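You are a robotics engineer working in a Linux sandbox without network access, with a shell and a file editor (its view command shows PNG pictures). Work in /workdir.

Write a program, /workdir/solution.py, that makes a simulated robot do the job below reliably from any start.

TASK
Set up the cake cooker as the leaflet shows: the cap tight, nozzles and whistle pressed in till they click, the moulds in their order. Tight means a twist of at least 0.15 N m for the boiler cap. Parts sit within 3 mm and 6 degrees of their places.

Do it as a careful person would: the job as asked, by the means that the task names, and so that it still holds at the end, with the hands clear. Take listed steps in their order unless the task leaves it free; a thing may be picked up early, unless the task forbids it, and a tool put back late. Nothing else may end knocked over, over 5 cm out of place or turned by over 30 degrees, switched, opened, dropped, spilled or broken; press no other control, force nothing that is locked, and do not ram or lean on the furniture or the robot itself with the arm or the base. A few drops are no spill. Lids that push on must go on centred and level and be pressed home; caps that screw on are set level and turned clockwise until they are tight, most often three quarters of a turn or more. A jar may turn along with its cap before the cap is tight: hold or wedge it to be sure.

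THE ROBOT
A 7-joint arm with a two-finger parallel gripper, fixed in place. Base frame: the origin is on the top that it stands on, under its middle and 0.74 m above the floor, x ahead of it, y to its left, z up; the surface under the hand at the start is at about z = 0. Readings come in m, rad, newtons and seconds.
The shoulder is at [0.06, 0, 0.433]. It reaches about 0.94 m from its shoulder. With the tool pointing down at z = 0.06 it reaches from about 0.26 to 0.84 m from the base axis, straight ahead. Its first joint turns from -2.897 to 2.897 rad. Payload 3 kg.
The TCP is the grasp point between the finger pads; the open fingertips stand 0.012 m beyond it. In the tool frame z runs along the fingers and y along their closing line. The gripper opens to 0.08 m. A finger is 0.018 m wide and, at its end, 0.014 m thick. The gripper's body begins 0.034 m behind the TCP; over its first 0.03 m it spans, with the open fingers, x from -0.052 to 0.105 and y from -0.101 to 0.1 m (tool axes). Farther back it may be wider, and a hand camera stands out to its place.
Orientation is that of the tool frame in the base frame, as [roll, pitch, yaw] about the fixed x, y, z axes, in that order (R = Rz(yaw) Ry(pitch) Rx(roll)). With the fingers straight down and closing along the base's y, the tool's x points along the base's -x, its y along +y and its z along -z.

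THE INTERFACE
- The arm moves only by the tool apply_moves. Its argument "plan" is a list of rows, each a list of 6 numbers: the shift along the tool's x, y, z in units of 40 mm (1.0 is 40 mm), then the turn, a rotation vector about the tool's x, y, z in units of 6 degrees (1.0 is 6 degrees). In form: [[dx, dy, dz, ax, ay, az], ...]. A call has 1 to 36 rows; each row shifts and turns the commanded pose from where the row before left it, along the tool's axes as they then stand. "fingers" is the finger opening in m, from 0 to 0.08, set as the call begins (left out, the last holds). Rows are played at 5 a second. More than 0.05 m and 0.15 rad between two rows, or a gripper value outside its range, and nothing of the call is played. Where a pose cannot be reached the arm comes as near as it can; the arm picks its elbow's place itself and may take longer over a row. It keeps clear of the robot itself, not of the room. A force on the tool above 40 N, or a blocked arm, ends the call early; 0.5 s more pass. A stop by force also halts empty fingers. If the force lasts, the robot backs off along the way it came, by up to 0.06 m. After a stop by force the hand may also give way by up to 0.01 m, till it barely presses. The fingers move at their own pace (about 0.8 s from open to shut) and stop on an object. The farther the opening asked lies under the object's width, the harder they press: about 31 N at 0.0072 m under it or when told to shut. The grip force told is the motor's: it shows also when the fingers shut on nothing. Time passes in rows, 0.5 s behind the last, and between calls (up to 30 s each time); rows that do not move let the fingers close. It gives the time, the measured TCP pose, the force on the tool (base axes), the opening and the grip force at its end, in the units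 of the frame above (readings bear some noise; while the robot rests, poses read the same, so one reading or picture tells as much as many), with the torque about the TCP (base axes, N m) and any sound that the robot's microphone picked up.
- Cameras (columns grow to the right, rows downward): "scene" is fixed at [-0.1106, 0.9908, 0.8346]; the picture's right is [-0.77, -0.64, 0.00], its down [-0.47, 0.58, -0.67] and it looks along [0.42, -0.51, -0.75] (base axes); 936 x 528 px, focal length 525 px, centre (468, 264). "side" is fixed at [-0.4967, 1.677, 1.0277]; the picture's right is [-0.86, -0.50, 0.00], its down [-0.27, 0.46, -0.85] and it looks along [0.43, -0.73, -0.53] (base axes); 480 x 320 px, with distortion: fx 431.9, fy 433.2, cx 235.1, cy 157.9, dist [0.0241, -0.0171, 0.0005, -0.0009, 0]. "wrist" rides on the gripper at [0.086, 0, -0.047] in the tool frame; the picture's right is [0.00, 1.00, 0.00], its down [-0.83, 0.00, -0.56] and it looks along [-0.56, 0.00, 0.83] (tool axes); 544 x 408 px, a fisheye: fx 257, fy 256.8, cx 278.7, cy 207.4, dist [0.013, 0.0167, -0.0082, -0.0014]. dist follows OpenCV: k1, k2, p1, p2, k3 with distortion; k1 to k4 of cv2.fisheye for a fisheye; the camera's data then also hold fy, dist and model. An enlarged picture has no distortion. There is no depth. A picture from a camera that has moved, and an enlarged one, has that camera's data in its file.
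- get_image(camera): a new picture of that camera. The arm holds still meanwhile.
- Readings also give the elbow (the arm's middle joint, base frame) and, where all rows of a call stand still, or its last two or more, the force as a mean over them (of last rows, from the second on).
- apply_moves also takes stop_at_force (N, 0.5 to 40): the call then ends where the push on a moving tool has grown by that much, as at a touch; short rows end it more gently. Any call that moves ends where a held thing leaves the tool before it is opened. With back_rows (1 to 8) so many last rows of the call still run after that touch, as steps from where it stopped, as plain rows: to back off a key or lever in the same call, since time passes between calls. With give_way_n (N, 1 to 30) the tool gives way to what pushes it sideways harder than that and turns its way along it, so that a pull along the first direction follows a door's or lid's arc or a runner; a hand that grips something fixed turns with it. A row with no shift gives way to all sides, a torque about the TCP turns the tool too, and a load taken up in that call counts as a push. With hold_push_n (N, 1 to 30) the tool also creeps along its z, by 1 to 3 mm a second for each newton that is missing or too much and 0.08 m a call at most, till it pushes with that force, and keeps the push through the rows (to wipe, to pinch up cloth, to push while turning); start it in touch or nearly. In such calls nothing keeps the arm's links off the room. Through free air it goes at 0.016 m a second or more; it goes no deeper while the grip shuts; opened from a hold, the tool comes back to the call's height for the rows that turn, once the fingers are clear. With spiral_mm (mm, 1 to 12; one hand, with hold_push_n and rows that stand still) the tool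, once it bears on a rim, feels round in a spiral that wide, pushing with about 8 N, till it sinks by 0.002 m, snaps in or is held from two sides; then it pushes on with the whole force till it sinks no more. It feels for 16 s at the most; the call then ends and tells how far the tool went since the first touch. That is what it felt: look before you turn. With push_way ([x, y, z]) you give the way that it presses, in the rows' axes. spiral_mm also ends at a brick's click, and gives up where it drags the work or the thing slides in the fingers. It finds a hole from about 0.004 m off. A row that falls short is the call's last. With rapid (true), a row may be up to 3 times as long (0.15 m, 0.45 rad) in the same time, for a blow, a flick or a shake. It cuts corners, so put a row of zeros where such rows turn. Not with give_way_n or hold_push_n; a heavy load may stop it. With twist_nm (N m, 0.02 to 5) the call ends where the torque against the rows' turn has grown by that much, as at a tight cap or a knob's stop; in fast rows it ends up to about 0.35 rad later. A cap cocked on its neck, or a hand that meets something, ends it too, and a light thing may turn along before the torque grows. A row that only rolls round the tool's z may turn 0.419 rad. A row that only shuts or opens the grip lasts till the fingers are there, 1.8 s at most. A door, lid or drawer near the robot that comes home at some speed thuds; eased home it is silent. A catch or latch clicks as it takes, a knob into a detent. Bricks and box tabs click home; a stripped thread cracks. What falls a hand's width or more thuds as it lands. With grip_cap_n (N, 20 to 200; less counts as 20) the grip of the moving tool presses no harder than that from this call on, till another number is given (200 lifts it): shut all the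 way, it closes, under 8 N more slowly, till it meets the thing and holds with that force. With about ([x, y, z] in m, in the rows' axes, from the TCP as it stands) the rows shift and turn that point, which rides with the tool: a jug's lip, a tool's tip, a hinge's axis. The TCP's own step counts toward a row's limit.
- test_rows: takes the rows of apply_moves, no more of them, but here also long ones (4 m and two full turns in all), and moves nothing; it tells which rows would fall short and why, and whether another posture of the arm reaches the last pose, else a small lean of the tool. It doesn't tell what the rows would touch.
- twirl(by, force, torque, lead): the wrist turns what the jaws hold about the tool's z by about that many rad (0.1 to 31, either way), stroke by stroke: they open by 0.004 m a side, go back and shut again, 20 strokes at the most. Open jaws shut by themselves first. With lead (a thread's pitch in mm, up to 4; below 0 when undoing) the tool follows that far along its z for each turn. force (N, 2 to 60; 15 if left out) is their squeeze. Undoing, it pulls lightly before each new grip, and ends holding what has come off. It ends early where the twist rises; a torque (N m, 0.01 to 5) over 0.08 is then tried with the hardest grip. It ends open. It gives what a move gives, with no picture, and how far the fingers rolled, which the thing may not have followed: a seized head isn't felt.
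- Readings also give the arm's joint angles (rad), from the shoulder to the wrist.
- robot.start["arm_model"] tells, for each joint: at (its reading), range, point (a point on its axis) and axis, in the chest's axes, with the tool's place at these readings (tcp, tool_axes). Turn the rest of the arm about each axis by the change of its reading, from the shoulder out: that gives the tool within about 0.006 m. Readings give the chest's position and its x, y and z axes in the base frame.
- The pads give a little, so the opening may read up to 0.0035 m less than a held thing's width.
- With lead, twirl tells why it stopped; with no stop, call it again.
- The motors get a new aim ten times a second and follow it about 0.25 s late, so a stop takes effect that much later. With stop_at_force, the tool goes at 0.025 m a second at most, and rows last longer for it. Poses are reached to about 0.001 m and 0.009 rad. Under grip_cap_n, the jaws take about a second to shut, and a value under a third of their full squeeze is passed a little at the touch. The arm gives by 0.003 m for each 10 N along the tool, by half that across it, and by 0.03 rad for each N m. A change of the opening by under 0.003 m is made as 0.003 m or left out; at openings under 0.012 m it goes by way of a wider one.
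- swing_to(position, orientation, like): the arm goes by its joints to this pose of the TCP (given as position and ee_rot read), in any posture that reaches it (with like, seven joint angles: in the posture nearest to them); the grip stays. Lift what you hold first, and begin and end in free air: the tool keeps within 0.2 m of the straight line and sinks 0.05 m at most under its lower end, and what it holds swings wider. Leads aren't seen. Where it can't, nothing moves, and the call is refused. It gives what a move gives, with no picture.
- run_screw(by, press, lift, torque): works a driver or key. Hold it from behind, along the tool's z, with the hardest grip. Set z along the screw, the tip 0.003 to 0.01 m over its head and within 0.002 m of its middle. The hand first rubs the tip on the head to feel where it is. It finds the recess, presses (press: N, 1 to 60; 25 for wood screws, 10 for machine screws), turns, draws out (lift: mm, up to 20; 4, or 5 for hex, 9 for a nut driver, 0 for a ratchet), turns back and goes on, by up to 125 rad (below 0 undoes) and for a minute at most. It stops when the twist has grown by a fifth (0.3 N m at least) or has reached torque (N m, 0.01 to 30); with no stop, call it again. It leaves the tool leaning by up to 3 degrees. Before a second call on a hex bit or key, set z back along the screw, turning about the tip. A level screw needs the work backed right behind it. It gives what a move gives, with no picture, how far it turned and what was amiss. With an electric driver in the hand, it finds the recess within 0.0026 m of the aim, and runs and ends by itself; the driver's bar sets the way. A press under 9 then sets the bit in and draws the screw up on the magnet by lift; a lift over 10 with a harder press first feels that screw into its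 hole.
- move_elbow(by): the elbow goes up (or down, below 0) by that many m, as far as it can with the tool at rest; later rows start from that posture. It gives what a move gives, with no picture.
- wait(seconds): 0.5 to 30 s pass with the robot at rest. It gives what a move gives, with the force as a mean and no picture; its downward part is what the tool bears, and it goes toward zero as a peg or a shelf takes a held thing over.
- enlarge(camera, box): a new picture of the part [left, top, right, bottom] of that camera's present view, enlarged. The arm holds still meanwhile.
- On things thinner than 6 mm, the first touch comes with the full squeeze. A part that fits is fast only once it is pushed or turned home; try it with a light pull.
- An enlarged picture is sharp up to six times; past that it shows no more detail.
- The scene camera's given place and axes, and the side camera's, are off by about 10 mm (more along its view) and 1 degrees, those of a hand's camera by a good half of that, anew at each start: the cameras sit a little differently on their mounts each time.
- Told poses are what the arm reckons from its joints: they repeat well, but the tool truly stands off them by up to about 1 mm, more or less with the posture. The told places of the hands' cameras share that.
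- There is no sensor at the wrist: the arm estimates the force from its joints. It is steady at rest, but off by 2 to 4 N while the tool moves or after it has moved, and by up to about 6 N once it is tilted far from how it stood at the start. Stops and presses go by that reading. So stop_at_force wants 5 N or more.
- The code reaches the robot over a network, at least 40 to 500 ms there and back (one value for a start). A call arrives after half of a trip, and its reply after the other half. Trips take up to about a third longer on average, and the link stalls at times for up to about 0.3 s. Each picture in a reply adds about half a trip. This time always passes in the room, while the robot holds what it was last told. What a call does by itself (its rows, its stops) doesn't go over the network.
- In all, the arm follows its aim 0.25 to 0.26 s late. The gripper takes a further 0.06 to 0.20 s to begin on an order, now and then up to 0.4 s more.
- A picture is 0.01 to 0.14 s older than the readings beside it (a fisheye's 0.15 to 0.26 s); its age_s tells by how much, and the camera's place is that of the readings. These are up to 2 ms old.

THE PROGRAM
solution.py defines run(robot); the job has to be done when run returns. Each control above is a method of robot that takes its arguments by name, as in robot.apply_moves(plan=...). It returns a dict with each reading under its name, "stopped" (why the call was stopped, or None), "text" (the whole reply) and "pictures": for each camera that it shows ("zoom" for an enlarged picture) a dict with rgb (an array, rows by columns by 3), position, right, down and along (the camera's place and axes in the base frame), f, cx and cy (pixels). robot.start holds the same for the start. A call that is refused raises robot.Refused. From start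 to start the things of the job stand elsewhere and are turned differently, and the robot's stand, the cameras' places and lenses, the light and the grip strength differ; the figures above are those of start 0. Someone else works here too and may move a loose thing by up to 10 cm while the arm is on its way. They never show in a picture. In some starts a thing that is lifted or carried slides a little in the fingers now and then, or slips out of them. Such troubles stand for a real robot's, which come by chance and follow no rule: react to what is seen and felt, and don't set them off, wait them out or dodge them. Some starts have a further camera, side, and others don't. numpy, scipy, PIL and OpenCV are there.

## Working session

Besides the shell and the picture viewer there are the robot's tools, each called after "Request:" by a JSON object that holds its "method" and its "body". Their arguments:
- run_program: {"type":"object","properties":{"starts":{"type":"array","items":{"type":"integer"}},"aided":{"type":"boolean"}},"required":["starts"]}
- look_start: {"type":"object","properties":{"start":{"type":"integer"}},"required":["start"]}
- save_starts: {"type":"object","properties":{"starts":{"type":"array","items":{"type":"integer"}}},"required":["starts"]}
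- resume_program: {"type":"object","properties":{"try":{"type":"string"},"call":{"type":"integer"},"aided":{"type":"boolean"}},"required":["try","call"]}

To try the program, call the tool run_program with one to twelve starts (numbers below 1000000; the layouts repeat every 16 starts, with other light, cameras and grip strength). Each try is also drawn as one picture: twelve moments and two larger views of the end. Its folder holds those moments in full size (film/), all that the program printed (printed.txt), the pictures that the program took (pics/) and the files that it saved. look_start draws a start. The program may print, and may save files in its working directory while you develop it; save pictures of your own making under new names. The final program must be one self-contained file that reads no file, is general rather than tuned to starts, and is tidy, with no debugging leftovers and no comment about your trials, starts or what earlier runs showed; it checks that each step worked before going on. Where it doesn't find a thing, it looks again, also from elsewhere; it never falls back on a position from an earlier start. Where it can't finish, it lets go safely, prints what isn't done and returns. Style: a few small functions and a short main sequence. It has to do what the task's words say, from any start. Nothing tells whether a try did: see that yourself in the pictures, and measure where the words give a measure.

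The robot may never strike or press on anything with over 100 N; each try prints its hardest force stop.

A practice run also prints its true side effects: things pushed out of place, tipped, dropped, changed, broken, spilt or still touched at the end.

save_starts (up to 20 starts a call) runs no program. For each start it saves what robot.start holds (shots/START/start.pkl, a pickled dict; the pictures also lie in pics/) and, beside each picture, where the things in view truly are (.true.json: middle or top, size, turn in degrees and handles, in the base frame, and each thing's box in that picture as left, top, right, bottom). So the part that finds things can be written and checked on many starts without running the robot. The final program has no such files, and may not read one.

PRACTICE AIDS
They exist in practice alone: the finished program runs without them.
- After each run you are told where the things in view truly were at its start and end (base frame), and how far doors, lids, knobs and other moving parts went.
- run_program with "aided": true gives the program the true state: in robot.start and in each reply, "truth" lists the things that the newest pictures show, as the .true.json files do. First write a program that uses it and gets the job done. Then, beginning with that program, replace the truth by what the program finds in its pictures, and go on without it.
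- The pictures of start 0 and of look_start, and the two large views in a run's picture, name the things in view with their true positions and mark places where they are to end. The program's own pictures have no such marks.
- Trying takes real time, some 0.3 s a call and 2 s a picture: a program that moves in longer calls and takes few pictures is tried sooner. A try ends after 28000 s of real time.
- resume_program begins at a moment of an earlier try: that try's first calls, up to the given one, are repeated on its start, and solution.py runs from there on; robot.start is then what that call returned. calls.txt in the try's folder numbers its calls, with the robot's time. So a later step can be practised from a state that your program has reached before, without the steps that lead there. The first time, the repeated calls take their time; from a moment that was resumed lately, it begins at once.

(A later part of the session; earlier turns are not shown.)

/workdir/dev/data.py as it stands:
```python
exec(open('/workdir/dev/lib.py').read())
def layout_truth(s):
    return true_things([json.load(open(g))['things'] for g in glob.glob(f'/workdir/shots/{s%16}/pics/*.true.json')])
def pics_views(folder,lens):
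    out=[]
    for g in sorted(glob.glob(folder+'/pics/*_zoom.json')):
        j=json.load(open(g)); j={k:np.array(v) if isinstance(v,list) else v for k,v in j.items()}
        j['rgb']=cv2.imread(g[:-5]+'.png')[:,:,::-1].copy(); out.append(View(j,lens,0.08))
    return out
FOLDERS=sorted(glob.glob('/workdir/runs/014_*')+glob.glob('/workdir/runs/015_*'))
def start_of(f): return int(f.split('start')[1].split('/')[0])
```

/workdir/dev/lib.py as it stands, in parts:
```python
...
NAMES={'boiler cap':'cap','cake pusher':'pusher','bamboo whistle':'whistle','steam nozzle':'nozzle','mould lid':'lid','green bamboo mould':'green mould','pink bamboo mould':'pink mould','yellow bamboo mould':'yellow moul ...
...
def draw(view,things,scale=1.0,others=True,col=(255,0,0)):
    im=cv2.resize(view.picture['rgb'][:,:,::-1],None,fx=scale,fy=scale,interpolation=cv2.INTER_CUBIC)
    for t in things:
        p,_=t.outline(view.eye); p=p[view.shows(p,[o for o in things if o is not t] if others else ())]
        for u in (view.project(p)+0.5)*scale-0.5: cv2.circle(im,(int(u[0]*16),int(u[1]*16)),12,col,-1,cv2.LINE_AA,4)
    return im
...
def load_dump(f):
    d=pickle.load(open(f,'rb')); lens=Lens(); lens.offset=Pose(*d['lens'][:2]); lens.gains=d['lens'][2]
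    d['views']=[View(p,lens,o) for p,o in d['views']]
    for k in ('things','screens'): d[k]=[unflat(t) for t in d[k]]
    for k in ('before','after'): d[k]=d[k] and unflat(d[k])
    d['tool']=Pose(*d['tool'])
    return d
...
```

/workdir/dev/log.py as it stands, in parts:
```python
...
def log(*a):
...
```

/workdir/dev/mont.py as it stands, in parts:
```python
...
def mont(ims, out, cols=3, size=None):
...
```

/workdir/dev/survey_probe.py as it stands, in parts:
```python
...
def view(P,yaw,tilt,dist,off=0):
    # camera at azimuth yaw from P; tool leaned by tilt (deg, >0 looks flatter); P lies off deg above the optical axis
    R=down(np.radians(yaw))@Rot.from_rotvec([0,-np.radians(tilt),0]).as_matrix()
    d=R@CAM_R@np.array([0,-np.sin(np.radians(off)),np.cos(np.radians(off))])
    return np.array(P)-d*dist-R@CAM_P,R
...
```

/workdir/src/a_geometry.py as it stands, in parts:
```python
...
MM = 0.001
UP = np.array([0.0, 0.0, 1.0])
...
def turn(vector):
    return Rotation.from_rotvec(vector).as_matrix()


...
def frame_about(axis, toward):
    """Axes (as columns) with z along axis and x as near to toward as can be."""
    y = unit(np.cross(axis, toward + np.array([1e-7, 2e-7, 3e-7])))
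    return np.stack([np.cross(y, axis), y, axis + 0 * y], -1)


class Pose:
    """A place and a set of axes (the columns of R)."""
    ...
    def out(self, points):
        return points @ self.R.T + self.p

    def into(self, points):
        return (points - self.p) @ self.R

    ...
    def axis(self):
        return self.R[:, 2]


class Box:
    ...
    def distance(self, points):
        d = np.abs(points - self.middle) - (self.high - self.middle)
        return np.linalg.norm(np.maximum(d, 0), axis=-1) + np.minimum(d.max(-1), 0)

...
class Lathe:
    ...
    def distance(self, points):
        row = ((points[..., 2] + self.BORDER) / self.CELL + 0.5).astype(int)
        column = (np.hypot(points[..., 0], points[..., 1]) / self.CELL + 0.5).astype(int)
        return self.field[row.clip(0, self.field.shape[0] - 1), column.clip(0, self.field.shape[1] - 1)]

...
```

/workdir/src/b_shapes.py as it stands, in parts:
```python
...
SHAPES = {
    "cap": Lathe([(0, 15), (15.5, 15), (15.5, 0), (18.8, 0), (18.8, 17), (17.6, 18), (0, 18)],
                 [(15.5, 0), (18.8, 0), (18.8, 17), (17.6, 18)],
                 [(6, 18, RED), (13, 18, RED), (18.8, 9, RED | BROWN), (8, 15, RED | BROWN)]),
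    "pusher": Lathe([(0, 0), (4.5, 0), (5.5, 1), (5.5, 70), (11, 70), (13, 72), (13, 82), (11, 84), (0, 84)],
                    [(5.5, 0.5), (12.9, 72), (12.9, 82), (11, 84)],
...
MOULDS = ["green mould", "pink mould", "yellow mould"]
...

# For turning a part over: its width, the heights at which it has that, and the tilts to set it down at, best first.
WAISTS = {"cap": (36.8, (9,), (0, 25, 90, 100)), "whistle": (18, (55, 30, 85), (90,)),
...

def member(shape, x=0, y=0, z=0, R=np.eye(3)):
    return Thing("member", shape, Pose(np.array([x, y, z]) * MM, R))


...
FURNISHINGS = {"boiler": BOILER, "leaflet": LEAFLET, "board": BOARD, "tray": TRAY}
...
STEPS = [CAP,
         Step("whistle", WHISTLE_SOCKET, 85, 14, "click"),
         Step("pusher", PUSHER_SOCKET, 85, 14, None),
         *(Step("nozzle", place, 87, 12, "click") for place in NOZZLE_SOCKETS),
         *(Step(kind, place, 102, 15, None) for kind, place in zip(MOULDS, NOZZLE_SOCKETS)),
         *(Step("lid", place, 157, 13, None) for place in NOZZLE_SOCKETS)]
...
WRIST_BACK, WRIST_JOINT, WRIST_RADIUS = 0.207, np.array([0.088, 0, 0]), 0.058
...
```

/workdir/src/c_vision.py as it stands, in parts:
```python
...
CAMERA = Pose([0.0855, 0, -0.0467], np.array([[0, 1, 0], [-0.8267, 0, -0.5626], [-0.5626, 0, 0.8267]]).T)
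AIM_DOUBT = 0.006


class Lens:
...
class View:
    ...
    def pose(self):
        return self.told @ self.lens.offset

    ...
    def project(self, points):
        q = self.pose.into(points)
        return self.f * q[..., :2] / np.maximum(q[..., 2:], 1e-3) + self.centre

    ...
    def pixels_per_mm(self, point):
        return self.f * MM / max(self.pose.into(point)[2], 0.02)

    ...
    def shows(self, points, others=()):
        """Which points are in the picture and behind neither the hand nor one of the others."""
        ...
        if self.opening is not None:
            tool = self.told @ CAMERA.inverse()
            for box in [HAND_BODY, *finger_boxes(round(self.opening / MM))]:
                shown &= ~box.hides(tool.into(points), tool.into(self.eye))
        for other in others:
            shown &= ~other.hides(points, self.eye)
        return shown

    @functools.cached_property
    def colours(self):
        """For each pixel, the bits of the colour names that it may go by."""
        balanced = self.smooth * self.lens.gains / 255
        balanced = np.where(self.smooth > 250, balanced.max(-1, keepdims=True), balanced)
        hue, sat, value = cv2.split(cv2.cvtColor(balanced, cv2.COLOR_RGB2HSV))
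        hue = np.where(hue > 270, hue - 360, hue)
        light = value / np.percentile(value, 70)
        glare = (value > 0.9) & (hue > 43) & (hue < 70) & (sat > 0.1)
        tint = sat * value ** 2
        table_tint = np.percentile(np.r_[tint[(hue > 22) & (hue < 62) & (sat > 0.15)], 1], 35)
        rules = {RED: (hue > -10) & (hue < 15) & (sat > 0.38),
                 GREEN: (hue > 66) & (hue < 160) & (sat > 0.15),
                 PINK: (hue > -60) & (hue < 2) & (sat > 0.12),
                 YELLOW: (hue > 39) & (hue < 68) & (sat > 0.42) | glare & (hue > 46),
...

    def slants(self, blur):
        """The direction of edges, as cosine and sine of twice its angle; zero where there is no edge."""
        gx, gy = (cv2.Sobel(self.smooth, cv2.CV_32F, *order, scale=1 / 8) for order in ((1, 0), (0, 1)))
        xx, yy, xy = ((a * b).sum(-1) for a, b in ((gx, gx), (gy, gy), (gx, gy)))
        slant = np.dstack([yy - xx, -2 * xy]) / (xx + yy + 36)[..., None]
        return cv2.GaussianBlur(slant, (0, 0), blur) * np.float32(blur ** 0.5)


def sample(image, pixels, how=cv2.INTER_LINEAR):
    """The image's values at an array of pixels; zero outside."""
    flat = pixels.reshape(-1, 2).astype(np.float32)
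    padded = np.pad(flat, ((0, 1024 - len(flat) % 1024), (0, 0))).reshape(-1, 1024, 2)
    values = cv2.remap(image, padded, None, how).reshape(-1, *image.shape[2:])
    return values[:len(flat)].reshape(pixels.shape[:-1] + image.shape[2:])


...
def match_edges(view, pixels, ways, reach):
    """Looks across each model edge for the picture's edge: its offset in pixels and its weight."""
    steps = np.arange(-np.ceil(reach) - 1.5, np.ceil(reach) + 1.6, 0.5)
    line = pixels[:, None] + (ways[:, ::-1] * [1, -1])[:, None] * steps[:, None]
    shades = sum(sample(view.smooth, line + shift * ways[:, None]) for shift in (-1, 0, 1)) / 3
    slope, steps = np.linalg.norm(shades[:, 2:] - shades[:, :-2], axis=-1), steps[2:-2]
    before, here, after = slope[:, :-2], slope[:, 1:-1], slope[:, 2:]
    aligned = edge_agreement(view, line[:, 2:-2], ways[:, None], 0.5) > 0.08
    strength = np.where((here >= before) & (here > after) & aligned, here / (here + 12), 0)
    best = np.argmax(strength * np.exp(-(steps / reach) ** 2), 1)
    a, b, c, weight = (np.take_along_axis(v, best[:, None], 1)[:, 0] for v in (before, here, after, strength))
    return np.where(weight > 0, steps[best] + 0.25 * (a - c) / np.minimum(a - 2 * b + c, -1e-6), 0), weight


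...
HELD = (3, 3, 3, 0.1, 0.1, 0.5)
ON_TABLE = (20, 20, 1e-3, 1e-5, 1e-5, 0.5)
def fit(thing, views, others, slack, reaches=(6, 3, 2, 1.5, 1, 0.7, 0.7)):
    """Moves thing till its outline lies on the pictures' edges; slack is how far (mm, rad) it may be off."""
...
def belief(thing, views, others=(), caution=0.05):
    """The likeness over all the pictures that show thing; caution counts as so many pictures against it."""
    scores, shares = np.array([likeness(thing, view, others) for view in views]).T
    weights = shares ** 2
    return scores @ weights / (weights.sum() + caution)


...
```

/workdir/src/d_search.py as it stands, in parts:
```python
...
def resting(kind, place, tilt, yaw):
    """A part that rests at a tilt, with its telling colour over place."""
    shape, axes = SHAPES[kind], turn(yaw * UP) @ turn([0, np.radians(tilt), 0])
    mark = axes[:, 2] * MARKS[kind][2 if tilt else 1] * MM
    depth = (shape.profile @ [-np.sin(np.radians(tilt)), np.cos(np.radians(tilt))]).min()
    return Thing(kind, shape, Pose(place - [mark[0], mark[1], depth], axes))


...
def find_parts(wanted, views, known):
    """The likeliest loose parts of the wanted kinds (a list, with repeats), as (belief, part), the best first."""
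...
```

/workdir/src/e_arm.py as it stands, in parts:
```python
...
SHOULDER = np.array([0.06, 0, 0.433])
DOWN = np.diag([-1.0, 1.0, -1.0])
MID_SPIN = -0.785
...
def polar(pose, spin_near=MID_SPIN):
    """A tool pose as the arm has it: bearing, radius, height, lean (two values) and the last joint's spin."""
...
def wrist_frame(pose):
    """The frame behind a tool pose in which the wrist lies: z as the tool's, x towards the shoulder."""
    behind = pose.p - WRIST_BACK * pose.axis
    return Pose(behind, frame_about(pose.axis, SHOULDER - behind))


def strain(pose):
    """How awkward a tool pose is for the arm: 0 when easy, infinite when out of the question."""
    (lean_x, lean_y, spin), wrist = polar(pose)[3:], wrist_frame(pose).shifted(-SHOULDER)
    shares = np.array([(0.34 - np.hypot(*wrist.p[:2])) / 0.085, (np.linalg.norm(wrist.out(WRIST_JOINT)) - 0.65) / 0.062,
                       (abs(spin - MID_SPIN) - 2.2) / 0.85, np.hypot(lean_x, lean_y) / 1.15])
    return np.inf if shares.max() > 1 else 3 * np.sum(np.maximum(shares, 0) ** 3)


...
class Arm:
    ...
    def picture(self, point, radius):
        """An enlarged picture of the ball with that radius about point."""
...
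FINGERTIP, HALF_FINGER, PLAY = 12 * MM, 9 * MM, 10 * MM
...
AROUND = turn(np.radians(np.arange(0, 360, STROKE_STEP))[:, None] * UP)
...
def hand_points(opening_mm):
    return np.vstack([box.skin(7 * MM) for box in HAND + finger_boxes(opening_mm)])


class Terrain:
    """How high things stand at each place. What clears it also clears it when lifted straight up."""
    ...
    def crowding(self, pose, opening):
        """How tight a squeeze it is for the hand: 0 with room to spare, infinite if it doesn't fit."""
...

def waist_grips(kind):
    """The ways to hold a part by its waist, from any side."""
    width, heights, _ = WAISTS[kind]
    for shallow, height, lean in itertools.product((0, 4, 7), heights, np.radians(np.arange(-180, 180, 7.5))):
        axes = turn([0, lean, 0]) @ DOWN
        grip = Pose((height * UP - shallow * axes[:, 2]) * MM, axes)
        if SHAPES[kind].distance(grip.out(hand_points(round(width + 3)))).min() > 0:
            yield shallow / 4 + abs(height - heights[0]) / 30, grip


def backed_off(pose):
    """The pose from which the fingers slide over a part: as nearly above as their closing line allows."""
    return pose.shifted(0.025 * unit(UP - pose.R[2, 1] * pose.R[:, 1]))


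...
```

View /workdir/dev/m.png

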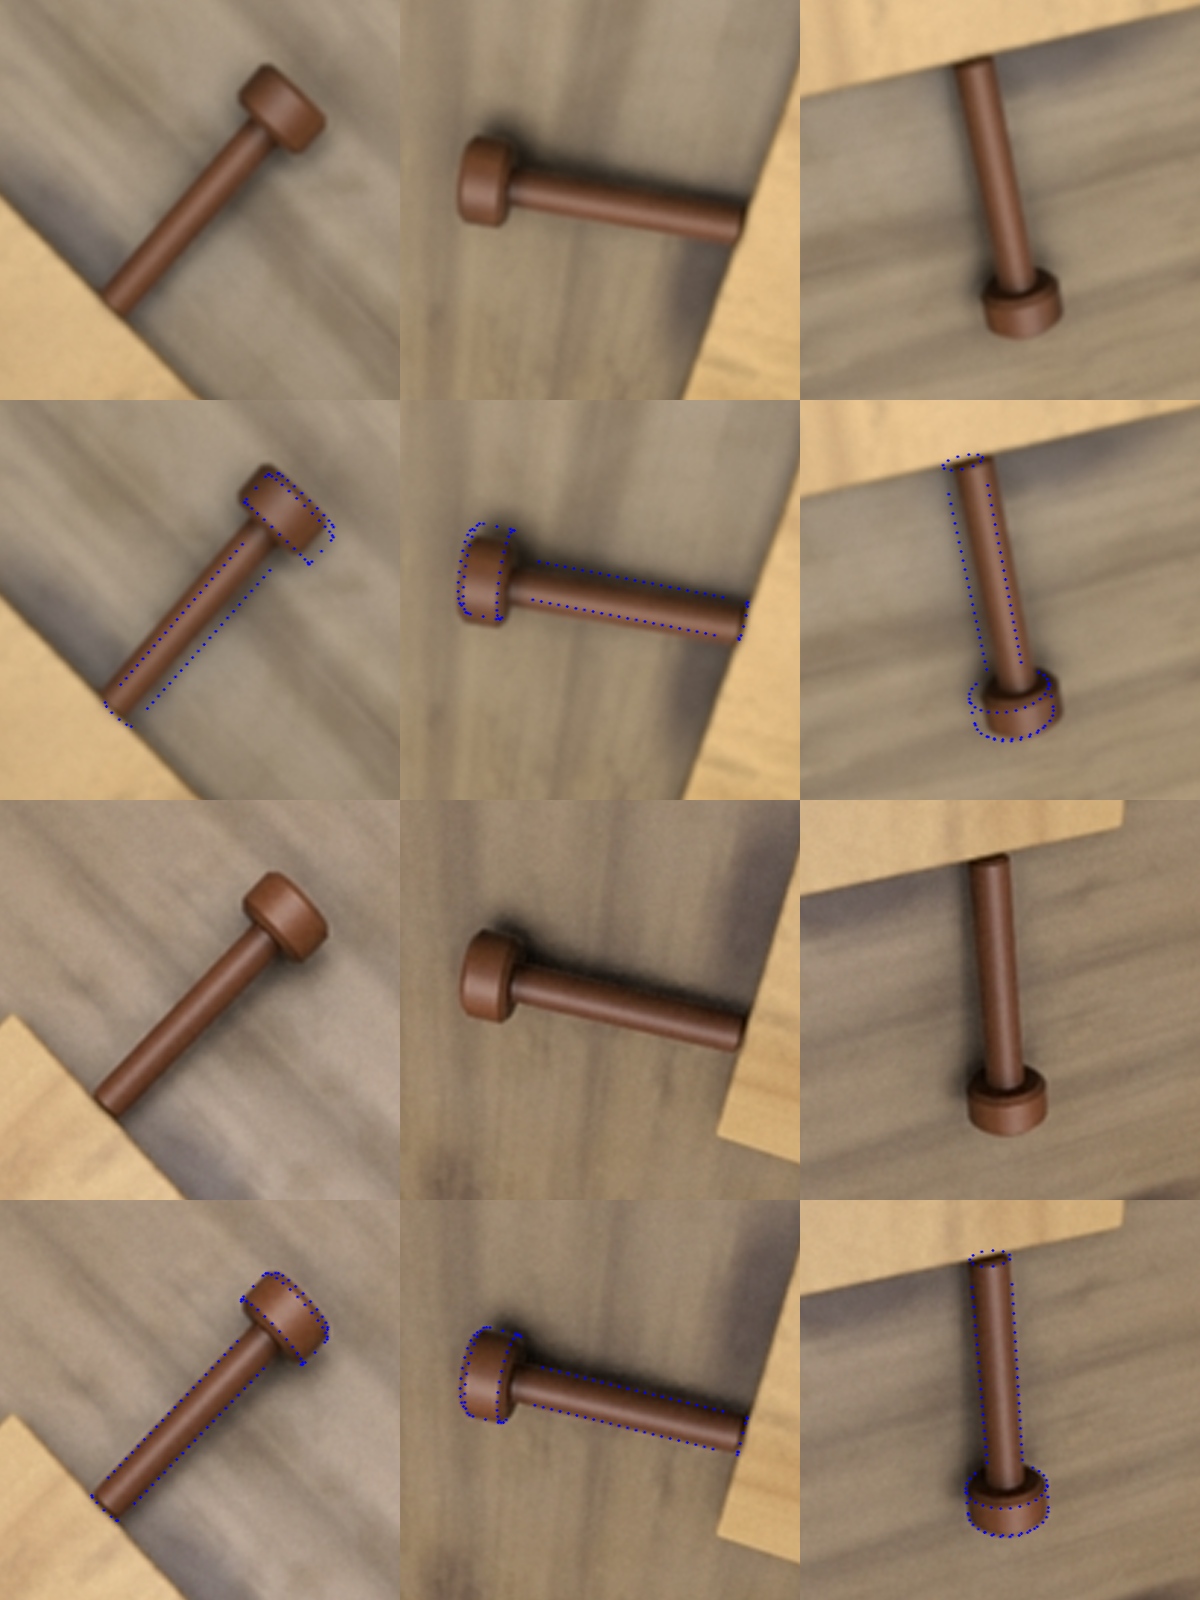

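```bash
cd /workdir && cat > dev/v11.py <<'E'
exec(open('/workdir/dev/data.py').read())
np.set_printoptions(linewidth=250,suppress=True)
d=load_dump('/workdir/runs/018_start89/d002_stock.pkl')
for v in d['views'][:2]:
    P=np.array([[0.495,0.640+s*MM,0.009] for s in np.arange(-14,14.1,1)]); px=v.project(P); c=sample(v.smooth,px)
    print(round(v.pixels_per_mm(P[0]),2),v.size); print(c.T.round().astype(int))
    L=np.log(c+20); print((150*(L[:,0]-L[:,1])).round().astype(int)); print((150*(L[:,1]-L[:,2])).round().astype(int))
ims=[]
for name,pl in (('018_start89/d002',(0.503,0.64,0.01)),('018_start80/d001',(0.173,0.747,0.02)),('018_start80/d001',(0.25,0.12,0.02))):
    d=load_dump('/workdir/runs/'+name+'_stock.pkl'); p=np.array(pl)
    v=min([v for v in d['views'] if v.shows(p[None])[0]],key=lambda v:np.linalg.norm(v.eye-p)); u=v.project(p).astype(int); r=int(55*v.pixels_per_mm(p))
    S=np.pad(v.smooth,((r,r),(r,r),(0,0)))[u[1]:u[1]+2*r,u[0]:u[0]+2*r]; L=np.log(S+20); C=L-L.mean(-1,keepdims=True)
    g=lambda F:np.sqrt(sum((cv2.Sobel(F,cv2.CV_32F,*o,scale=1/8)**2).sum(-1) for o in((1,0),(0,1))))
    row=[S[:,:,::-1],np.dstack([g(S)*6]*3),np.dstack([g(C*250)*6]*3)]
    ims+=[cv2.resize(np.clip(x,0,255).astype(np.uint8),(330,330)) for x in row]
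mont(ims,'/workdir/dev/m.png',3)
E
python3 dev/v11.py
```

```text
1.1 [544 544]
[[149 145 140 133 124 114 106  99  92  90  96 108 120 132 137 133 123 110 102 105 118 129 136 142 146 150 153 156 157]
 [136 133 128 121 113 103  94  84  71  62  62  71  83  94  99  95  84  72  68  79  98 114 123 128 132 135 138 141 142]
 [119 117 112 106  99  90  82  71  56  45  43  50  62  75  79  74  62  50  47  60  81  97 105 110 114 117 119 122 123]]
[12 12 12 12 12 13 15 21 31 45 52 51 47 42 41 43 48 52 48 36 23 16 14 13 13 13 13 13 13]
[17 17 17 17 16 17 17 19 26 35 40 39 33 28 27 30 36 42 41 31 23 20 19 19 19 19 19 19 19]
1.17 [544 544]
[[118 105  91  78  67  60  58  61  66  74  85  95 108 121 134 144 147 142 134 128 127 133 139 143 147 150 152 154 155]
 [103  92  80  68  58  50  46  45  45  48  54  61  71  84  96 106 108 102  94  89  94 106 117 124 128 131 133 136 137]
 [ 86  77  67  56  47  40  35  32  30  31  34  41  51  64  77  87  88  81  71  66  71  83  94 100 104 106 109 110 111]]
[17 16 16 15 16 19 25 33 43 50 53 53 50 46 42 39 40 42 46 45 39 30 22 19 18 18 17 17 17]
[22 22 21 22 23 24 27 32 39 44 46 44 38 32 27 25 26 29 33 36 34 30 28 27 26 26 26 27 27]
```

View /workdir/dev/m.png

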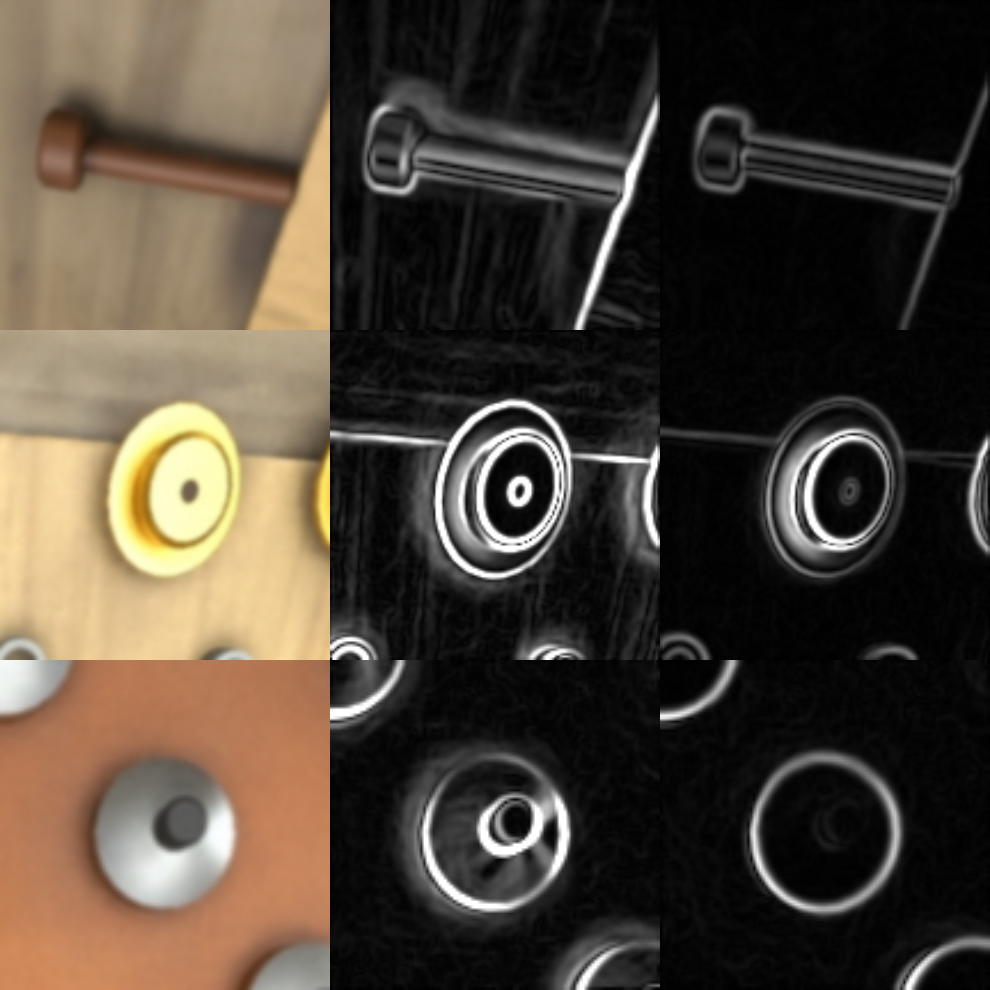

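```bash
cd /workdir && python3 - <<'E'
def sub(f,a,b):
    s=open(f).read(); assert s.count(a)>=1,(f,a); open(f,'w').write(s.replace(a,b)) 
f='src/c_vision.py'
sub(f,'''    def slants(self, blur):''','''    @functools.cached_property
    def shades(self):
        """The picture as its edges are sought in it: tints, which shadows don't change, count for more than light."""
        logs = np.log(self.smooth + 20)
        return LUM * self.smooth + CHR * (logs - logs.mean(-1, keepdims=True))

    def slants(self, blur):''')
sub(f,"cv2.Sobel(self.smooth,","cv2.Sobel(self.shades,")
sub(f,"sample(view.smooth, line","sample(view.shades, line")
sub(f,"AIM_DOUBT = 0.006\n","AIM_DOUBT = 0.006\nLUM, CHR = 1, 0\n")
E
cat > dev/t9.py <<'E'
# edge blend: finder scores and fit errors over saved dumps.  usage: LUM CHR
exec(open('/workdir/dev/data.py').read())
import multiprocessing
cv2.setNumThreads(1)
LUM,CHR=float(sys.argv[1]),float(sys.argv[2])
W=[s.kind for s in STEPS]
def match(p,T):
    t=min([t for t in T if t.kind==p.kind],key=lambda t:np.linalg.norm(t.middle-p.middle))
    return np.linalg.norm(t.middle-p.middle)<0.007 and abs(p.tilt-t.true_tilt)<9,t
def job(f):
    d=load_dump(f); T=layout_truth(start_of(f)); F=[t for t in d['things'] if t.kind in FURNISHINGS]
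    R=find_parts(W if 'd001' in f else ['pusher'],d['views'],F)
    good=[(p.kind[-6:]+('T' if p.tilt>20 else ''),s,np.linalg.norm((p.middle-match(p,T)[1].middle)[:2])/MM) for s,p in R if match(p,T)[0]]
    false=max([s for s,q in find_parts.candidates if np.linalg.norm(match(q,T)[1].middle-q.middle)>0.012]+[0])
    return good,false,[round(belief(t,d['views'],[o for o in F if o is not t and o.kind in('boiler','leaflet')],0.3),2) for t in F] if 'd001' in f else None
files=sorted(glob.glob('/workdir/runs/01[78]_*/d001_stock.pkl'))+['/workdir/runs/%s_stock.pkl'%n for n in('018_start89/d002','018_start87/d002','017_start71/d002','018_start87/d016','018_start87/d017')]
with multiprocessing.Pool(2) as p: R=p.map(job,files,1)
G=[g for r in R for g in r[0]]; print('LUM,CHR',LUM,CHR,'found',len(G),'false',np.sort([r[1] for r in R])[-4:].round(2),'furn',np.min([r[2] for r in R if r[2]],0))
print('  ',' '.join(f"{k}:{len(a)} s{a[:,0].min():.2f}/{a[:,0].mean():.2f} e{a[:,1].mean():.1f}/{a[:,1].max():.1f}" for k in sorted({g[0] for g in G}) for a in [np.array([g[1:] for g in G if g[0]==k])]))
E
export OMP_NUM_THREADS=1; for p in "1 0" "0.7 250" "0.5 350" "0.8 450"; do python3 dev/t9.py $p; done; python3 - <<'E'
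import pickle
d=pickle.load(open('/workdir/runs/018_start89/d009_examine.pkl','rb')); print(d['views'][0][0]['truth'][:2])
E
```

```text
LUM,CHR 1.0 0.0 found 149 false [0.29 0.32 0.33 0.33] furn [0.62 0.66 0.54 0.43]
    mould:36 s0.68/0.81 e0.7/1.5 cap:12 s0.74/0.81 e0.7/1.4 histle:12 s0.65/0.76 e0.8/1.5 lid:36 s0.73/0.83 e0.7/1.4 nozzle:25 s0.68/0.77 e0.8/1.6 nozzleT:11 s0.56/0.69 e0.9/1.6 pusher:9 s0.75/0.78 e0.7/1.0 pusherT:8 s0.36/0.53 e2.5/4.0
LUM,CHR 0.7 250.0 found 149 false [0.28 0.28 0.33 0.36] furn [0.6  0.66 0.59 0.5 ]
    mould:36 s0.71/0.84 e0.7/1.5 cap:12 s0.64/0.78 e0.7/1.3 histle:12 s0.62/0.78 e0.8/1.7 lid:36 s0.68/0.78 e0.7/1.5 nozzle:25 s0.64/0.75 e0.9/1.5 nozzleT:11 s0.53/0.65 e1.1/1.7 pusher:9 s0.74/0.80 e0.7/1.0 pusherT:8 s0.62/0.67 e1.7/3.3
LUM,CHR 0.5 350.0 found 149 false [0.3  0.3  0.34 0.38] furn [0.56 0.66 0.57 0.57]
    mould:36 s0.72/0.83 e0.7/1.5 cap:12 s0.60/0.75 e0.6/1.2 histle:12 s0.53/0.73 e0.9/1.8 lid:36 s0.66/0.75 e0.7/1.6 nozzle:25 s0.63/0.70 e0.9/1.5 nozzleT:11 s0.52/0.62 e1.1/1.8 pusher:9 s0.73/0.80 e0.8/1.0 pusherT:8 s0.60/0.66 e1.8/3.5
LUM,CHR 0.8 450.0 found 149 false [0.29 0.3  0.33 0.36] furn [0.6  0.66 0.58 0.54]
    mould:36 s0.72/0.83 e0.7/1.5 cap:12 s0.61/0.76 e0.6/1.2 histle:12 s0.57/0.76 e0.9/1.8 lid:36 s0.67/0.77 e0.7/1.6 nozzle:25 s0.64/0.72 e0.9/1.5 nozzleT:11 s0.51/0.63 e1.1/1.8 pusher:9 s0.74/0.80 e0.7/1.0 pusherT:8 s0.62/0.66 e1.8/3.5
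[{'name': 'cake boiler', 'centre': [0.277, 0.335, 0.05], 'size': [0.24, 0.15, 0.099], 'yaw': 10.0, 'tilt': 0, 'foot_top_z': [0.0, 0.099]}, {'name': 'green bamboo mould', 'centre': [0.38, 0.02, 0.038], 'size': [0.04, 0.04, 0.068], 'yaw': -90.0, 'tilt': 0, 'foot_top_z': [0.004, 0.072]}]
```

```bash
cd /workdir && cat > dev/t10.py <<'E'
# edge blend: error of (held part - boiler) over saved examine/boiler dump pairs.  usage: LUM CHR
exec(open('/workdir/dev/data.py').read())
import multiprocessing
cv2.setNumThreads(1)
LUM,CHR=float(sys.argv[1]),float(sys.argv[2])
def job(f):
    n=int(f[-14:-11]); g=f[:-14]+'%03d_examine.pkl'%(n-1)
    b,e=load_dump(f),load_dump(g)
    part=fit(e['before'],e['views'],[],HELD); scr=[t for t in b['things'] if t.kind not in('boiler','board','tray')]+[part]
    bo=fit(b['before'],b['views'],scr,ON_TABLE,(6,3,2,1.5,1,1))
    T=e['views'][0].picture['truth']; tp=[t for t in T if NAMES.get(t['name'])==part.kind]; tb=[t for t in T if t['name']=='cake boiler']
    if not tp or not tb: return None
    tp=min(tp,key=lambda t:np.linalg.norm(t['centre']-part.middle))
    err=((part.middle-tp['centre'])-(bo.pose.p-tb[0]['centre']))[:2]/MM
    return part.kind[-5:],np.linalg.norm(err),abs(part.tilt-tp['tilt']),belief(part,e['views']),belief(bo,b['views'],scr,0.01)
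files=sorted(glob.glob('/workdir/runs/01[78]_*/d*_boiler.pkl'))
with multiprocessing.Pool(2) as p: G=[r for r in p.map(job,files,4) if r]
print('LUM,CHR',LUM,CHR,len(G),' '.join(f"{k}:{len(a)} e{np.sqrt((a[:,0]**2).mean()):.2f}/{a[:,0].max():.1f} t{a[:,1].max():.1f} s{a[:,2].min():.2f} b{a[:,3].min():.2f}" for k in sorted({g[0] for g in G}) for a in [np.array([g[1:] for g in G if g[0]==k])]))
E
export OMP_NUM_THREADS=1; for p in "0.85 180" "1 250"; do python3 dev/t9.py $p; done;  for p in "1 0" "0.85 180" "0.7 250"; do python3 dev/t10.py $p; done
```

```text
LUM,CHR 0.85 180.0 found 149 false [0.28 0.3  0.33 0.34] furn [0.61 0.66 0.58 0.5 ]
    mould:36 s0.70/0.84 e0.7/1.5 cap:12 s0.73/0.81 e0.7/1.3 histle:12 s0.66/0.78 e0.8/1.6 lid:36 s0.72/0.81 e0.7/1.4 nozzle:25 s0.68/0.79 e0.9/1.5 nozzleT:11 s0.55/0.68 e1.0/1.6 pusher:9 s0.75/0.80 e0.7/1.0 pusherT:8 s0.54/0.66 e1.8/3.0
LUM,CHR 1.0 250.0 found 149 false [0.28 0.32 0.33 0.35] furn [0.62 0.66 0.58 0.47]
    mould:36 s0.70/0.84 e0.7/1.5 cap:12 s0.69/0.80 e0.7/1.3 histle:12 s0.64/0.78 e0.8/1.6 lid:36 s0.72/0.80 e0.7/1.5 nozzle:25 s0.67/0.78 e0.9/1.5 nozzleT:11 s0.56/0.67 e1.0/1.6 pusher:9 s0.75/0.80 e0.7/1.0 pusherT:8 s0.55/0.66 e1.8/3.2
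LUM,CHR 1.0 0.0 217 cap:24 e0.81/1.5 t0.8 s0.69 b0.48 istle:24 e0.76/1.3 t1.5 s0.67 b0.64 lid:50 e1.43/5.7 t4.2 s0.27 b0.39 mould:48 e0.87/1.8 t0.7 s0.76 b0.45 ozzle:53 e0.66/1.5 t1.4 s0.57 b0.40 usher:18 e0.75/1.6 t0.8 s0.54 b0.59
LUM,CHR 0.85 180.0 217 cap:24 e0.82/1.7 t1.0 s0.75 b0.47 istle:24 e0.77/1.3 t0.9 s0.68 b0.66 lid:50 e1.19/5.2 t3.0 s0.47 b0.42 mould:48 e0.96/3.2 t1.7 s0.51 b0.42 ozzle:53 e0.75/1.5 t1.4 s0.56 b0.37 usher:18 e0.77/1.7 t0.8 s0.55 b0.55
LUM,CHR 0.7 250.0 217 cap:24 e0.88/2.0 t1.0 s0.76 b0.46 istle:24 e0.82/1.4 t0.9 s0.64 b0.63 lid:50 e1.21/5.5 t3.0 s0.45 b0.43 mould:48 e0.94/3.3 t1.8 s0.53 b0.41 ozzle:53 e0.86/1.7 t1.5 s0.58 b0.37 usher:18 e0.79/1.7 t0.8 s0.59 b0.55
```

```bash
cd /workdir && sed -i 's/^LUM, CHR = 1, 0/LUM, CHR = 0.85, 180/' src/c_vision.py && cat > dev/t11.py <<'E'
# outliers of held-part and boiler fits, with pictures
exec(open('/workdir/dev/data.py').read())
import multiprocessing
cv2.setNumThreads(1)
def job(f):
    n=int(f[-14:-11]); g=f[:-14]+'%03d_examine.pkl'%(n-1)
    b,e=load_dump(f),load_dump(g)
    part=fit(e['before'],e['views'],[],HELD); scr=[t for t in b['things'] if t.kind not in('boiler','board','tray')]+[part]
    bo=fit(b['before'],b['views'],scr,ON_TABLE,(6,3,2,1.5,1,1))
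    T=e['views'][0].picture['truth']; tp=[t for t in T if NAMES.get(t['name'])==part.kind]; tb=[t for t in T if t['name']=='cake boiler']
    if not tp or not tb: return None
    tp=min(tp,key=lambda t:np.linalg.norm(t['centre']-part.middle))
    err=((part.middle-tp['centre'])-(bo.pose.p-tb[0]['centre']))[:2]/MM
    if np.linalg.norm(err)>1.9 or abs(part.tilt-tp['tilt'])>1.6:
        print(g[14:],part.kind,((part.middle-tp['centre'])/MM).round(1),((bo.pose.p-tb[0]['centre'])/MM).round(1)[:2],'before',((e['before'].middle-tp['centre'])/MM).round(1),round(part.tilt,1),tp['tilt'],round(belief(part,e['views']),2),flush=True)
        return [cv2.resize(draw(e['views'][0],t),(400,400)) for t in ([],[part])]
files=[g for a in sys.argv[1:] for g in sorted(glob.glob('/workdir/runs/'+a+'/d*_boiler.pkl'))]
with multiprocessing.Pool(2) as p: G=[r for r in p.map(job,files,4) if r]
if G: mont(sum(G[:6],[]),'/workdir/dev/m.png',4)
E
OMP_NUM_THREADS=1 python3 dev/t11.py '01[78]_*'
```

```text
017_start75/d039_examine.pkl green mould [-1.1  2.7 -3.1] [ 0.3 -0.2] before [0.1 1.1 0.7] 1.7 0 0.51
017_start75/d061_examine.pkl lid [ 5.9 -0.7 -0.7] [ 0.7 -0.5] before [10.1 -4.1 -1.9] 3.0 6 0.47
018_start86/d057_examine.pkl lid [ 0.4 -0.1  0.4] [2.5 1.3] before [-0.2 -0.2  0.2] 0.1 0 0.69
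018_start86/d059_examine.pkl lid [ 0.7  0.5 -0.4] [2.4 1.6] before [ 0.9  0.4 -0.5] 0.1 0 0.72
```

View /workdir/dev/m.png

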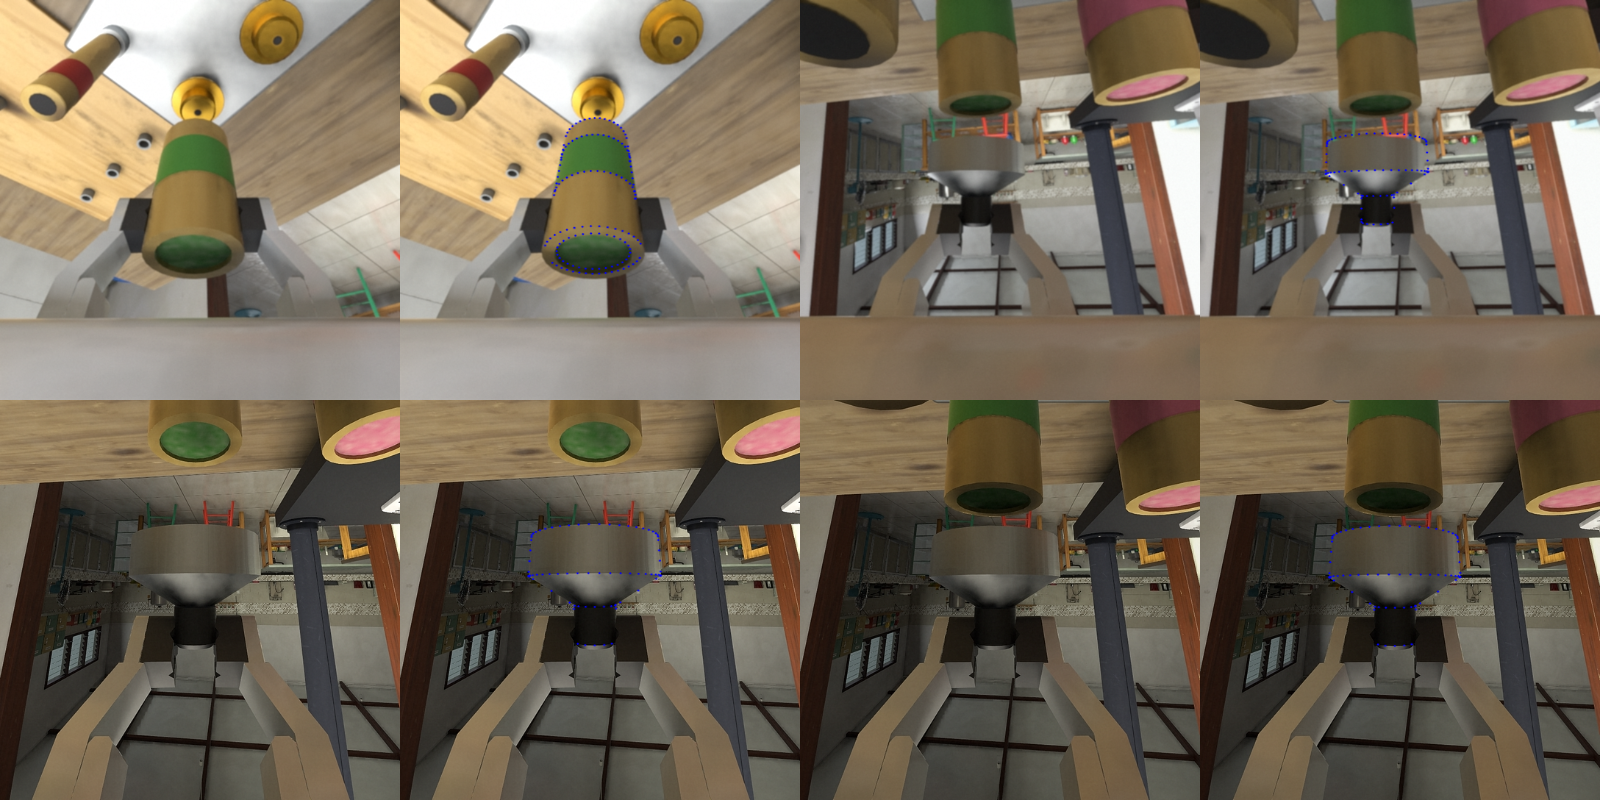

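```bash
cd /workdir && cat > dev/t12.py <<'E'
exec(open('/workdir/dev/data.py').read())
np.set_printoptions(suppress=True,linewidth=200,precision=3)
d=load_dump('/workdir/runs/018_start87/d015_stock.pkl'); things=d['things']
part=resting('pusher',np.array([0.503+0.035,0.7,0]),84,0.03); print(part.middle,part.pose.p)
terrain=Terrain(things); R=[]
for cost,grip in waist_grips('pusher'):
    for around in AROUND:
        tool=Pose(part.pose.p,frame_about(part.pose.axis,UP)@around)@grip
        if tool.axis[2]<-0.3 and abs(tool.R[2,1])<0.8:
            w=wrist_frame(tool); reach=np.linalg.norm(w.out(WRIST_JOINT)-SHOULDER)
            if reach<0.72: R.append((reach,cost,terrain.crowding(tool,0.021),strain(tool),abs(tool.R[2,1]),grip.p[2],*polar(tool)))
R=np.array(sorted(R)); print(len(R)); print(R[:8]); print(R[np.isfinite(R[:,2])][:25])
E
python3 dev/t12.py; grep -c test_rows runs/018_start87/calls.txt; grep -n -A12 "test_rows" runs/018_start87/calls.txt | sed -n '150,160p' | cut -c1-200
```

```text
[0.503 0.699 0.01 ] [0.461 0.698 0.005]
802
[[ 0.685  2.95     inf  1.329  0.639  0.011  1.035  0.807  0.012  0.181 -0.713 -2.127]
 [ 0.685  2.95     inf  1.329  0.639  0.011  1.035  0.807  0.012  0.181 -0.713  1.014]
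 [ 0.685  2.95     inf  1.572  0.497  0.009  1.038  0.807  0.012 -0.286 -0.752 -2.016]
 [ 0.685  2.95     inf  1.572  0.497  0.009  1.038  0.807  0.012 -0.286 -0.752  1.125]
 [ 0.685  2.95     inf  1.265  0.497  0.009  1.037  0.807  0.012 -0.159 -0.696 -2.055]
 [ 0.685  2.95     inf  1.265  0.497  0.009  1.037  0.807  0.012 -0.159 -0.696  1.087]
 [ 0.685  2.95     inf  3.084  0.639  0.007  1.04   0.806  0.01  -0.493 -0.969 -1.864]
 [ 0.685  2.95     inf  3.084  0.639  0.007  1.04   0.806  0.01  -0.493 -0.969  1.277]]
[]
94
262:262 409.9 s test_rows
263-263 414.8 s apply_moves
264-264 414.8 s enlarge
265-265 418.4 s apply_moves
266-266 419.5 s apply_moves
267-267 420.7 s apply_moves
268-268 421.9 s apply_moves
269:269 422.1 s test_rows
270-270 423.4 s apply_moves
271-271 423.5 s enlarge
272:272 423.7 s test_rows
```

```bash
cd /workdir && python3 - <<'E'
def sub(f,a,b):
    s=open(f).read(); assert s.count(a)>=1,(f,a); open(f,'w').write(s.replace(a,b)) 
f='src/b_shapes.py'
s=open(f).read(); a=s.index('# For turning a part over'); b=s.index('def member(')
s=s[:a]+'''# For turning a part over: its width, between which heights it has that, and the tilts to set it down at, best first.
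WAISTS = {"cap": (36.8, (0, 17), (0, 25, 90, 100)), "whistle": (18, (18, 100), (90,)), "pusher": (11, (1, 70), (84,)),
          "nozzle": (43.4, (12, 15), (35, 55, 120)), "lid": (47.6, (0, 14), (0, 20, 40, 128)),
          **dict.fromkeys(MOULDS, (40, (0, 68), (0, 90)))}


'''+s[b:]; open(f,'w').write(s)
f='src/e_arm.py'
s=open(f).read(); a=s.index('def waist_grips'); b=s.index('def backed_off')
s=s[:a]+'''def waist_grips(kind):
    """The ways to hold a part by its waist, from any side; the less of the pads it covers, the higher the cost."""
    width, (low, high), _ = WAISTS[kind]
    waist = np.linspace(low, high, 60)[:, None] * MM * UP
    for shallow, off_middle in itertools.product((0, 4, 7, 10), (0, -15, 15) if high - low > 50 else (0,)):
        for axes in turn(np.radians(np.arange(-180, 180, 7.5))[:, None] * [0, 1, 0]) @ DOWN:
            grip = Pose(waist.mean(0) + (off_middle * UP - shallow * axes[:, 2]) * MM, axes)
            across, _, along = grip.into(waist).T
            bite = np.minimum(HALF_FINGER - np.abs(across), FINGERTIP - along).max()
            if bite > 3.5 * MM and SHAPES[kind].distance(grip.out(hand_points(round(width + 3)))).min() > 0:
                yield shallow / 4 + abs(off_middle) / 30, grip


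'''+s[b:]; open(f,'w').write(s)
E
python3 dev/t12.py
```

```text
[0.503 0.699 0.01 ] [0.461 0.698 0.005]
932
[[ 0.686  3.       inf  1.613  0.497  0.015  1.03   0.809  0.014 -0.28  -0.754 -2.024]
 [ 0.686  3.       inf  1.613  0.497  0.015  1.03   0.809  0.014 -0.28  -0.754  1.117]
 [ 0.686  3.       inf  3.124  0.639  0.013  1.032  0.808  0.012 -0.486 -0.973 -1.872]
 [ 0.686  3.       inf  3.124  0.639  0.013  1.032  0.808  0.012 -0.486 -0.973  1.27 ]
 [ 0.686  3.       inf  1.308  0.497  0.017  1.029  0.809  0.015 -0.153 -0.697  1.078]
 [ 0.686  3.       inf  1.308  0.497  0.017  1.029  0.809  0.015 -0.153 -0.697 -2.063]
 [ 0.686  3.       inf    inf  0.762  0.013  1.032  0.807  0.011 -0.435 -1.1    1.343]
 [ 0.686  3.       inf    inf  0.762  0.013  1.032  0.807  0.011 -0.435 -1.1   -1.798]]
[]
```

```bash
cd /workdir && cat > dev/t12.py <<'E'
exec(open('/workdir/dev/data.py').read())
np.set_printoptions(suppress=True,linewidth=200,precision=3)
d=load_dump('/workdir/runs/018_start87/d015_stock.pkl'); things=d['things']
part=resting('pusher',np.array([0.503+0.035,0.7,0]),84,0.03); print(part.middle,part.pose.p)
terrain=Terrain(things); R=[]
for shallow,h,lean in itertools.product((7,10,12,14),(10,20,35,50,60),np.radians(np.arange(-180,180,7.5))):
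    axes=turn([0,lean,0])@DOWN; grip=Pose((h*UP-shallow*axes[:,2])*MM,axes)
    for around in AROUND:
        tool=Pose(part.pose.p,frame_about(part.pose.axis,UP)@around)@grip
        if tool.axis[2]<-0.3 and abs(tool.R[2,1])<0.4 and abs(polar(tool)[5]-MID_SPIN)<1.6:
            w=wrist_frame(tool); reach=np.linalg.norm(w.out(WRIST_JOINT)-SHOULDER); low=tool.out(hand_points(21))[:,2].min()
            if low>-0.001: R.append((reach,shallow,h,np.degrees(lean),low/MM,terrain.crowding(tool,0.021),abs(tool.R[2,1]),*polar(tool)))
R=np.array(sorted(R)); print(len(R)); print(R[:14]); print(R[np.isfinite(R[:,5])][:14])
E
python3 dev/t12.py
```

```text
[0.503 0.699 0.01 ] [0.461 0.698 0.005]
642
[[  0.697  14.     10.    112.5    -0.296     inf   0.173   1.044   0.805   0.019  -0.334  -0.406  -2.102]
 [  0.697  14.     35.    105.     -0.607     inf   0.34    1.015   0.817   0.021  -0.116  -0.491  -2.129]
 [  0.698  14.     10.     90.     -0.957     inf   0.34    1.036   0.805   0.02    0.102  -0.349  -2.154]
 [  0.699  14.     20.    120.     -0.368     inf   0.173   1.035   0.809   0.019  -0.445  -0.474  -2.098]
 [  0.701  14.     20.    112.5     0.75      inf   0.173   1.033   0.81    0.02   -0.33   -0.41   -2.112]
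 [  0.701  14.     10.    105.      0.865     inf   0.173   1.042   0.806   0.019  -0.22   -0.341  -2.116]
 [  0.701  14.     50.    112.5    -0.145     inf   0.34    1.001   0.825   0.022  -0.224  -0.56   -2.118]
 [  0.702  12.     10.    105.     -0.973     inf   0.173   1.041   0.806   0.017  -0.219  -0.341  -2.116]
 [  0.702  12.     20.    112.5    -0.98      inf   0.173   1.033   0.811   0.018  -0.33   -0.41   -2.113]
 [  0.702  14.     35.     97.5     0.523     inf   0.34    1.013   0.818   0.022  -0.001  -0.42   -2.154]
 [  0.703  14.     20.     90.      0.088     inf   0.34    1.026   0.811   0.021   0.106  -0.348  -2.164]
 [  0.704  14.     50.    105.      0.961     inf   0.34    1.      0.826   0.023  -0.108  -0.492  -2.144]
 [  0.704  14.     60.    120.     -0.165     inf   0.34    0.993   0.83    0.022  -0.337  -0.627  -2.101]
 [  0.704  14.     35.    127.5     0.145     inf   0.173   1.021   0.817   0.019  -0.553  -0.545  -2.099]]
[[  0.705  14.     20.    105.      1.91    0.8     0.173   1.032   0.811   0.02   -0.216  -0.343  -2.126]
 [  0.707  14.     35.    112.5     2.317   0.3     0.173   1.018   0.818   0.021  -0.324  -0.415  -2.128]
 [  0.709  14.     60.    105.      2.007   0.3     0.34    0.99    0.831   0.024  -0.103  -0.493  -2.154]
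 [  0.71   14.     50.     97.5     2.091   0.      0.34    0.998   0.826   0.023   0.005  -0.42   -2.169]
 [  0.71   14.     35.     90.      1.656   0.      0.34    1.011   0.819   0.022   0.111  -0.346  -2.179]
 [  0.711  14.     50.    120.      2.768   0.3     0.173   1.005   0.826   0.022  -0.43   -0.487  -2.129]
 [  0.712  14.     35.    105.      3.478   0.      0.173   1.016   0.819   0.022  -0.211  -0.346  -2.141]
 [  0.712  14.     20.     97.5     3.094   0.3     0.173   1.03    0.812   0.021  -0.103  -0.274  -2.14 ]
 [  0.713  12.     35.    105.      1.64    0.      0.173   1.016   0.82    0.02   -0.211  -0.346  -2.142]
 [  0.714  14.     50.    112.5     3.885   0.      0.173   1.003   0.827   0.023  -0.317  -0.419  -2.143]
 [  0.715  14.     60.     97.5     3.136   0.      0.34    0.988   0.832   0.024   0.01   -0.42   -2.179]
 [  0.715  14.     60.    127.5     2.758   2.514   0.173   0.996   0.831   0.022  -0.54   -0.558  -2.124]
 [  0.715  12.     50.    112.5     2.156   0.      0.173   1.002   0.827   0.021  -0.317  -0.42   -2.144]
 [  0.715  14.     60.    120.      3.813   0.      0.173   0.995   0.831   0.023  -0.426  -0.492  -2.139]]
```

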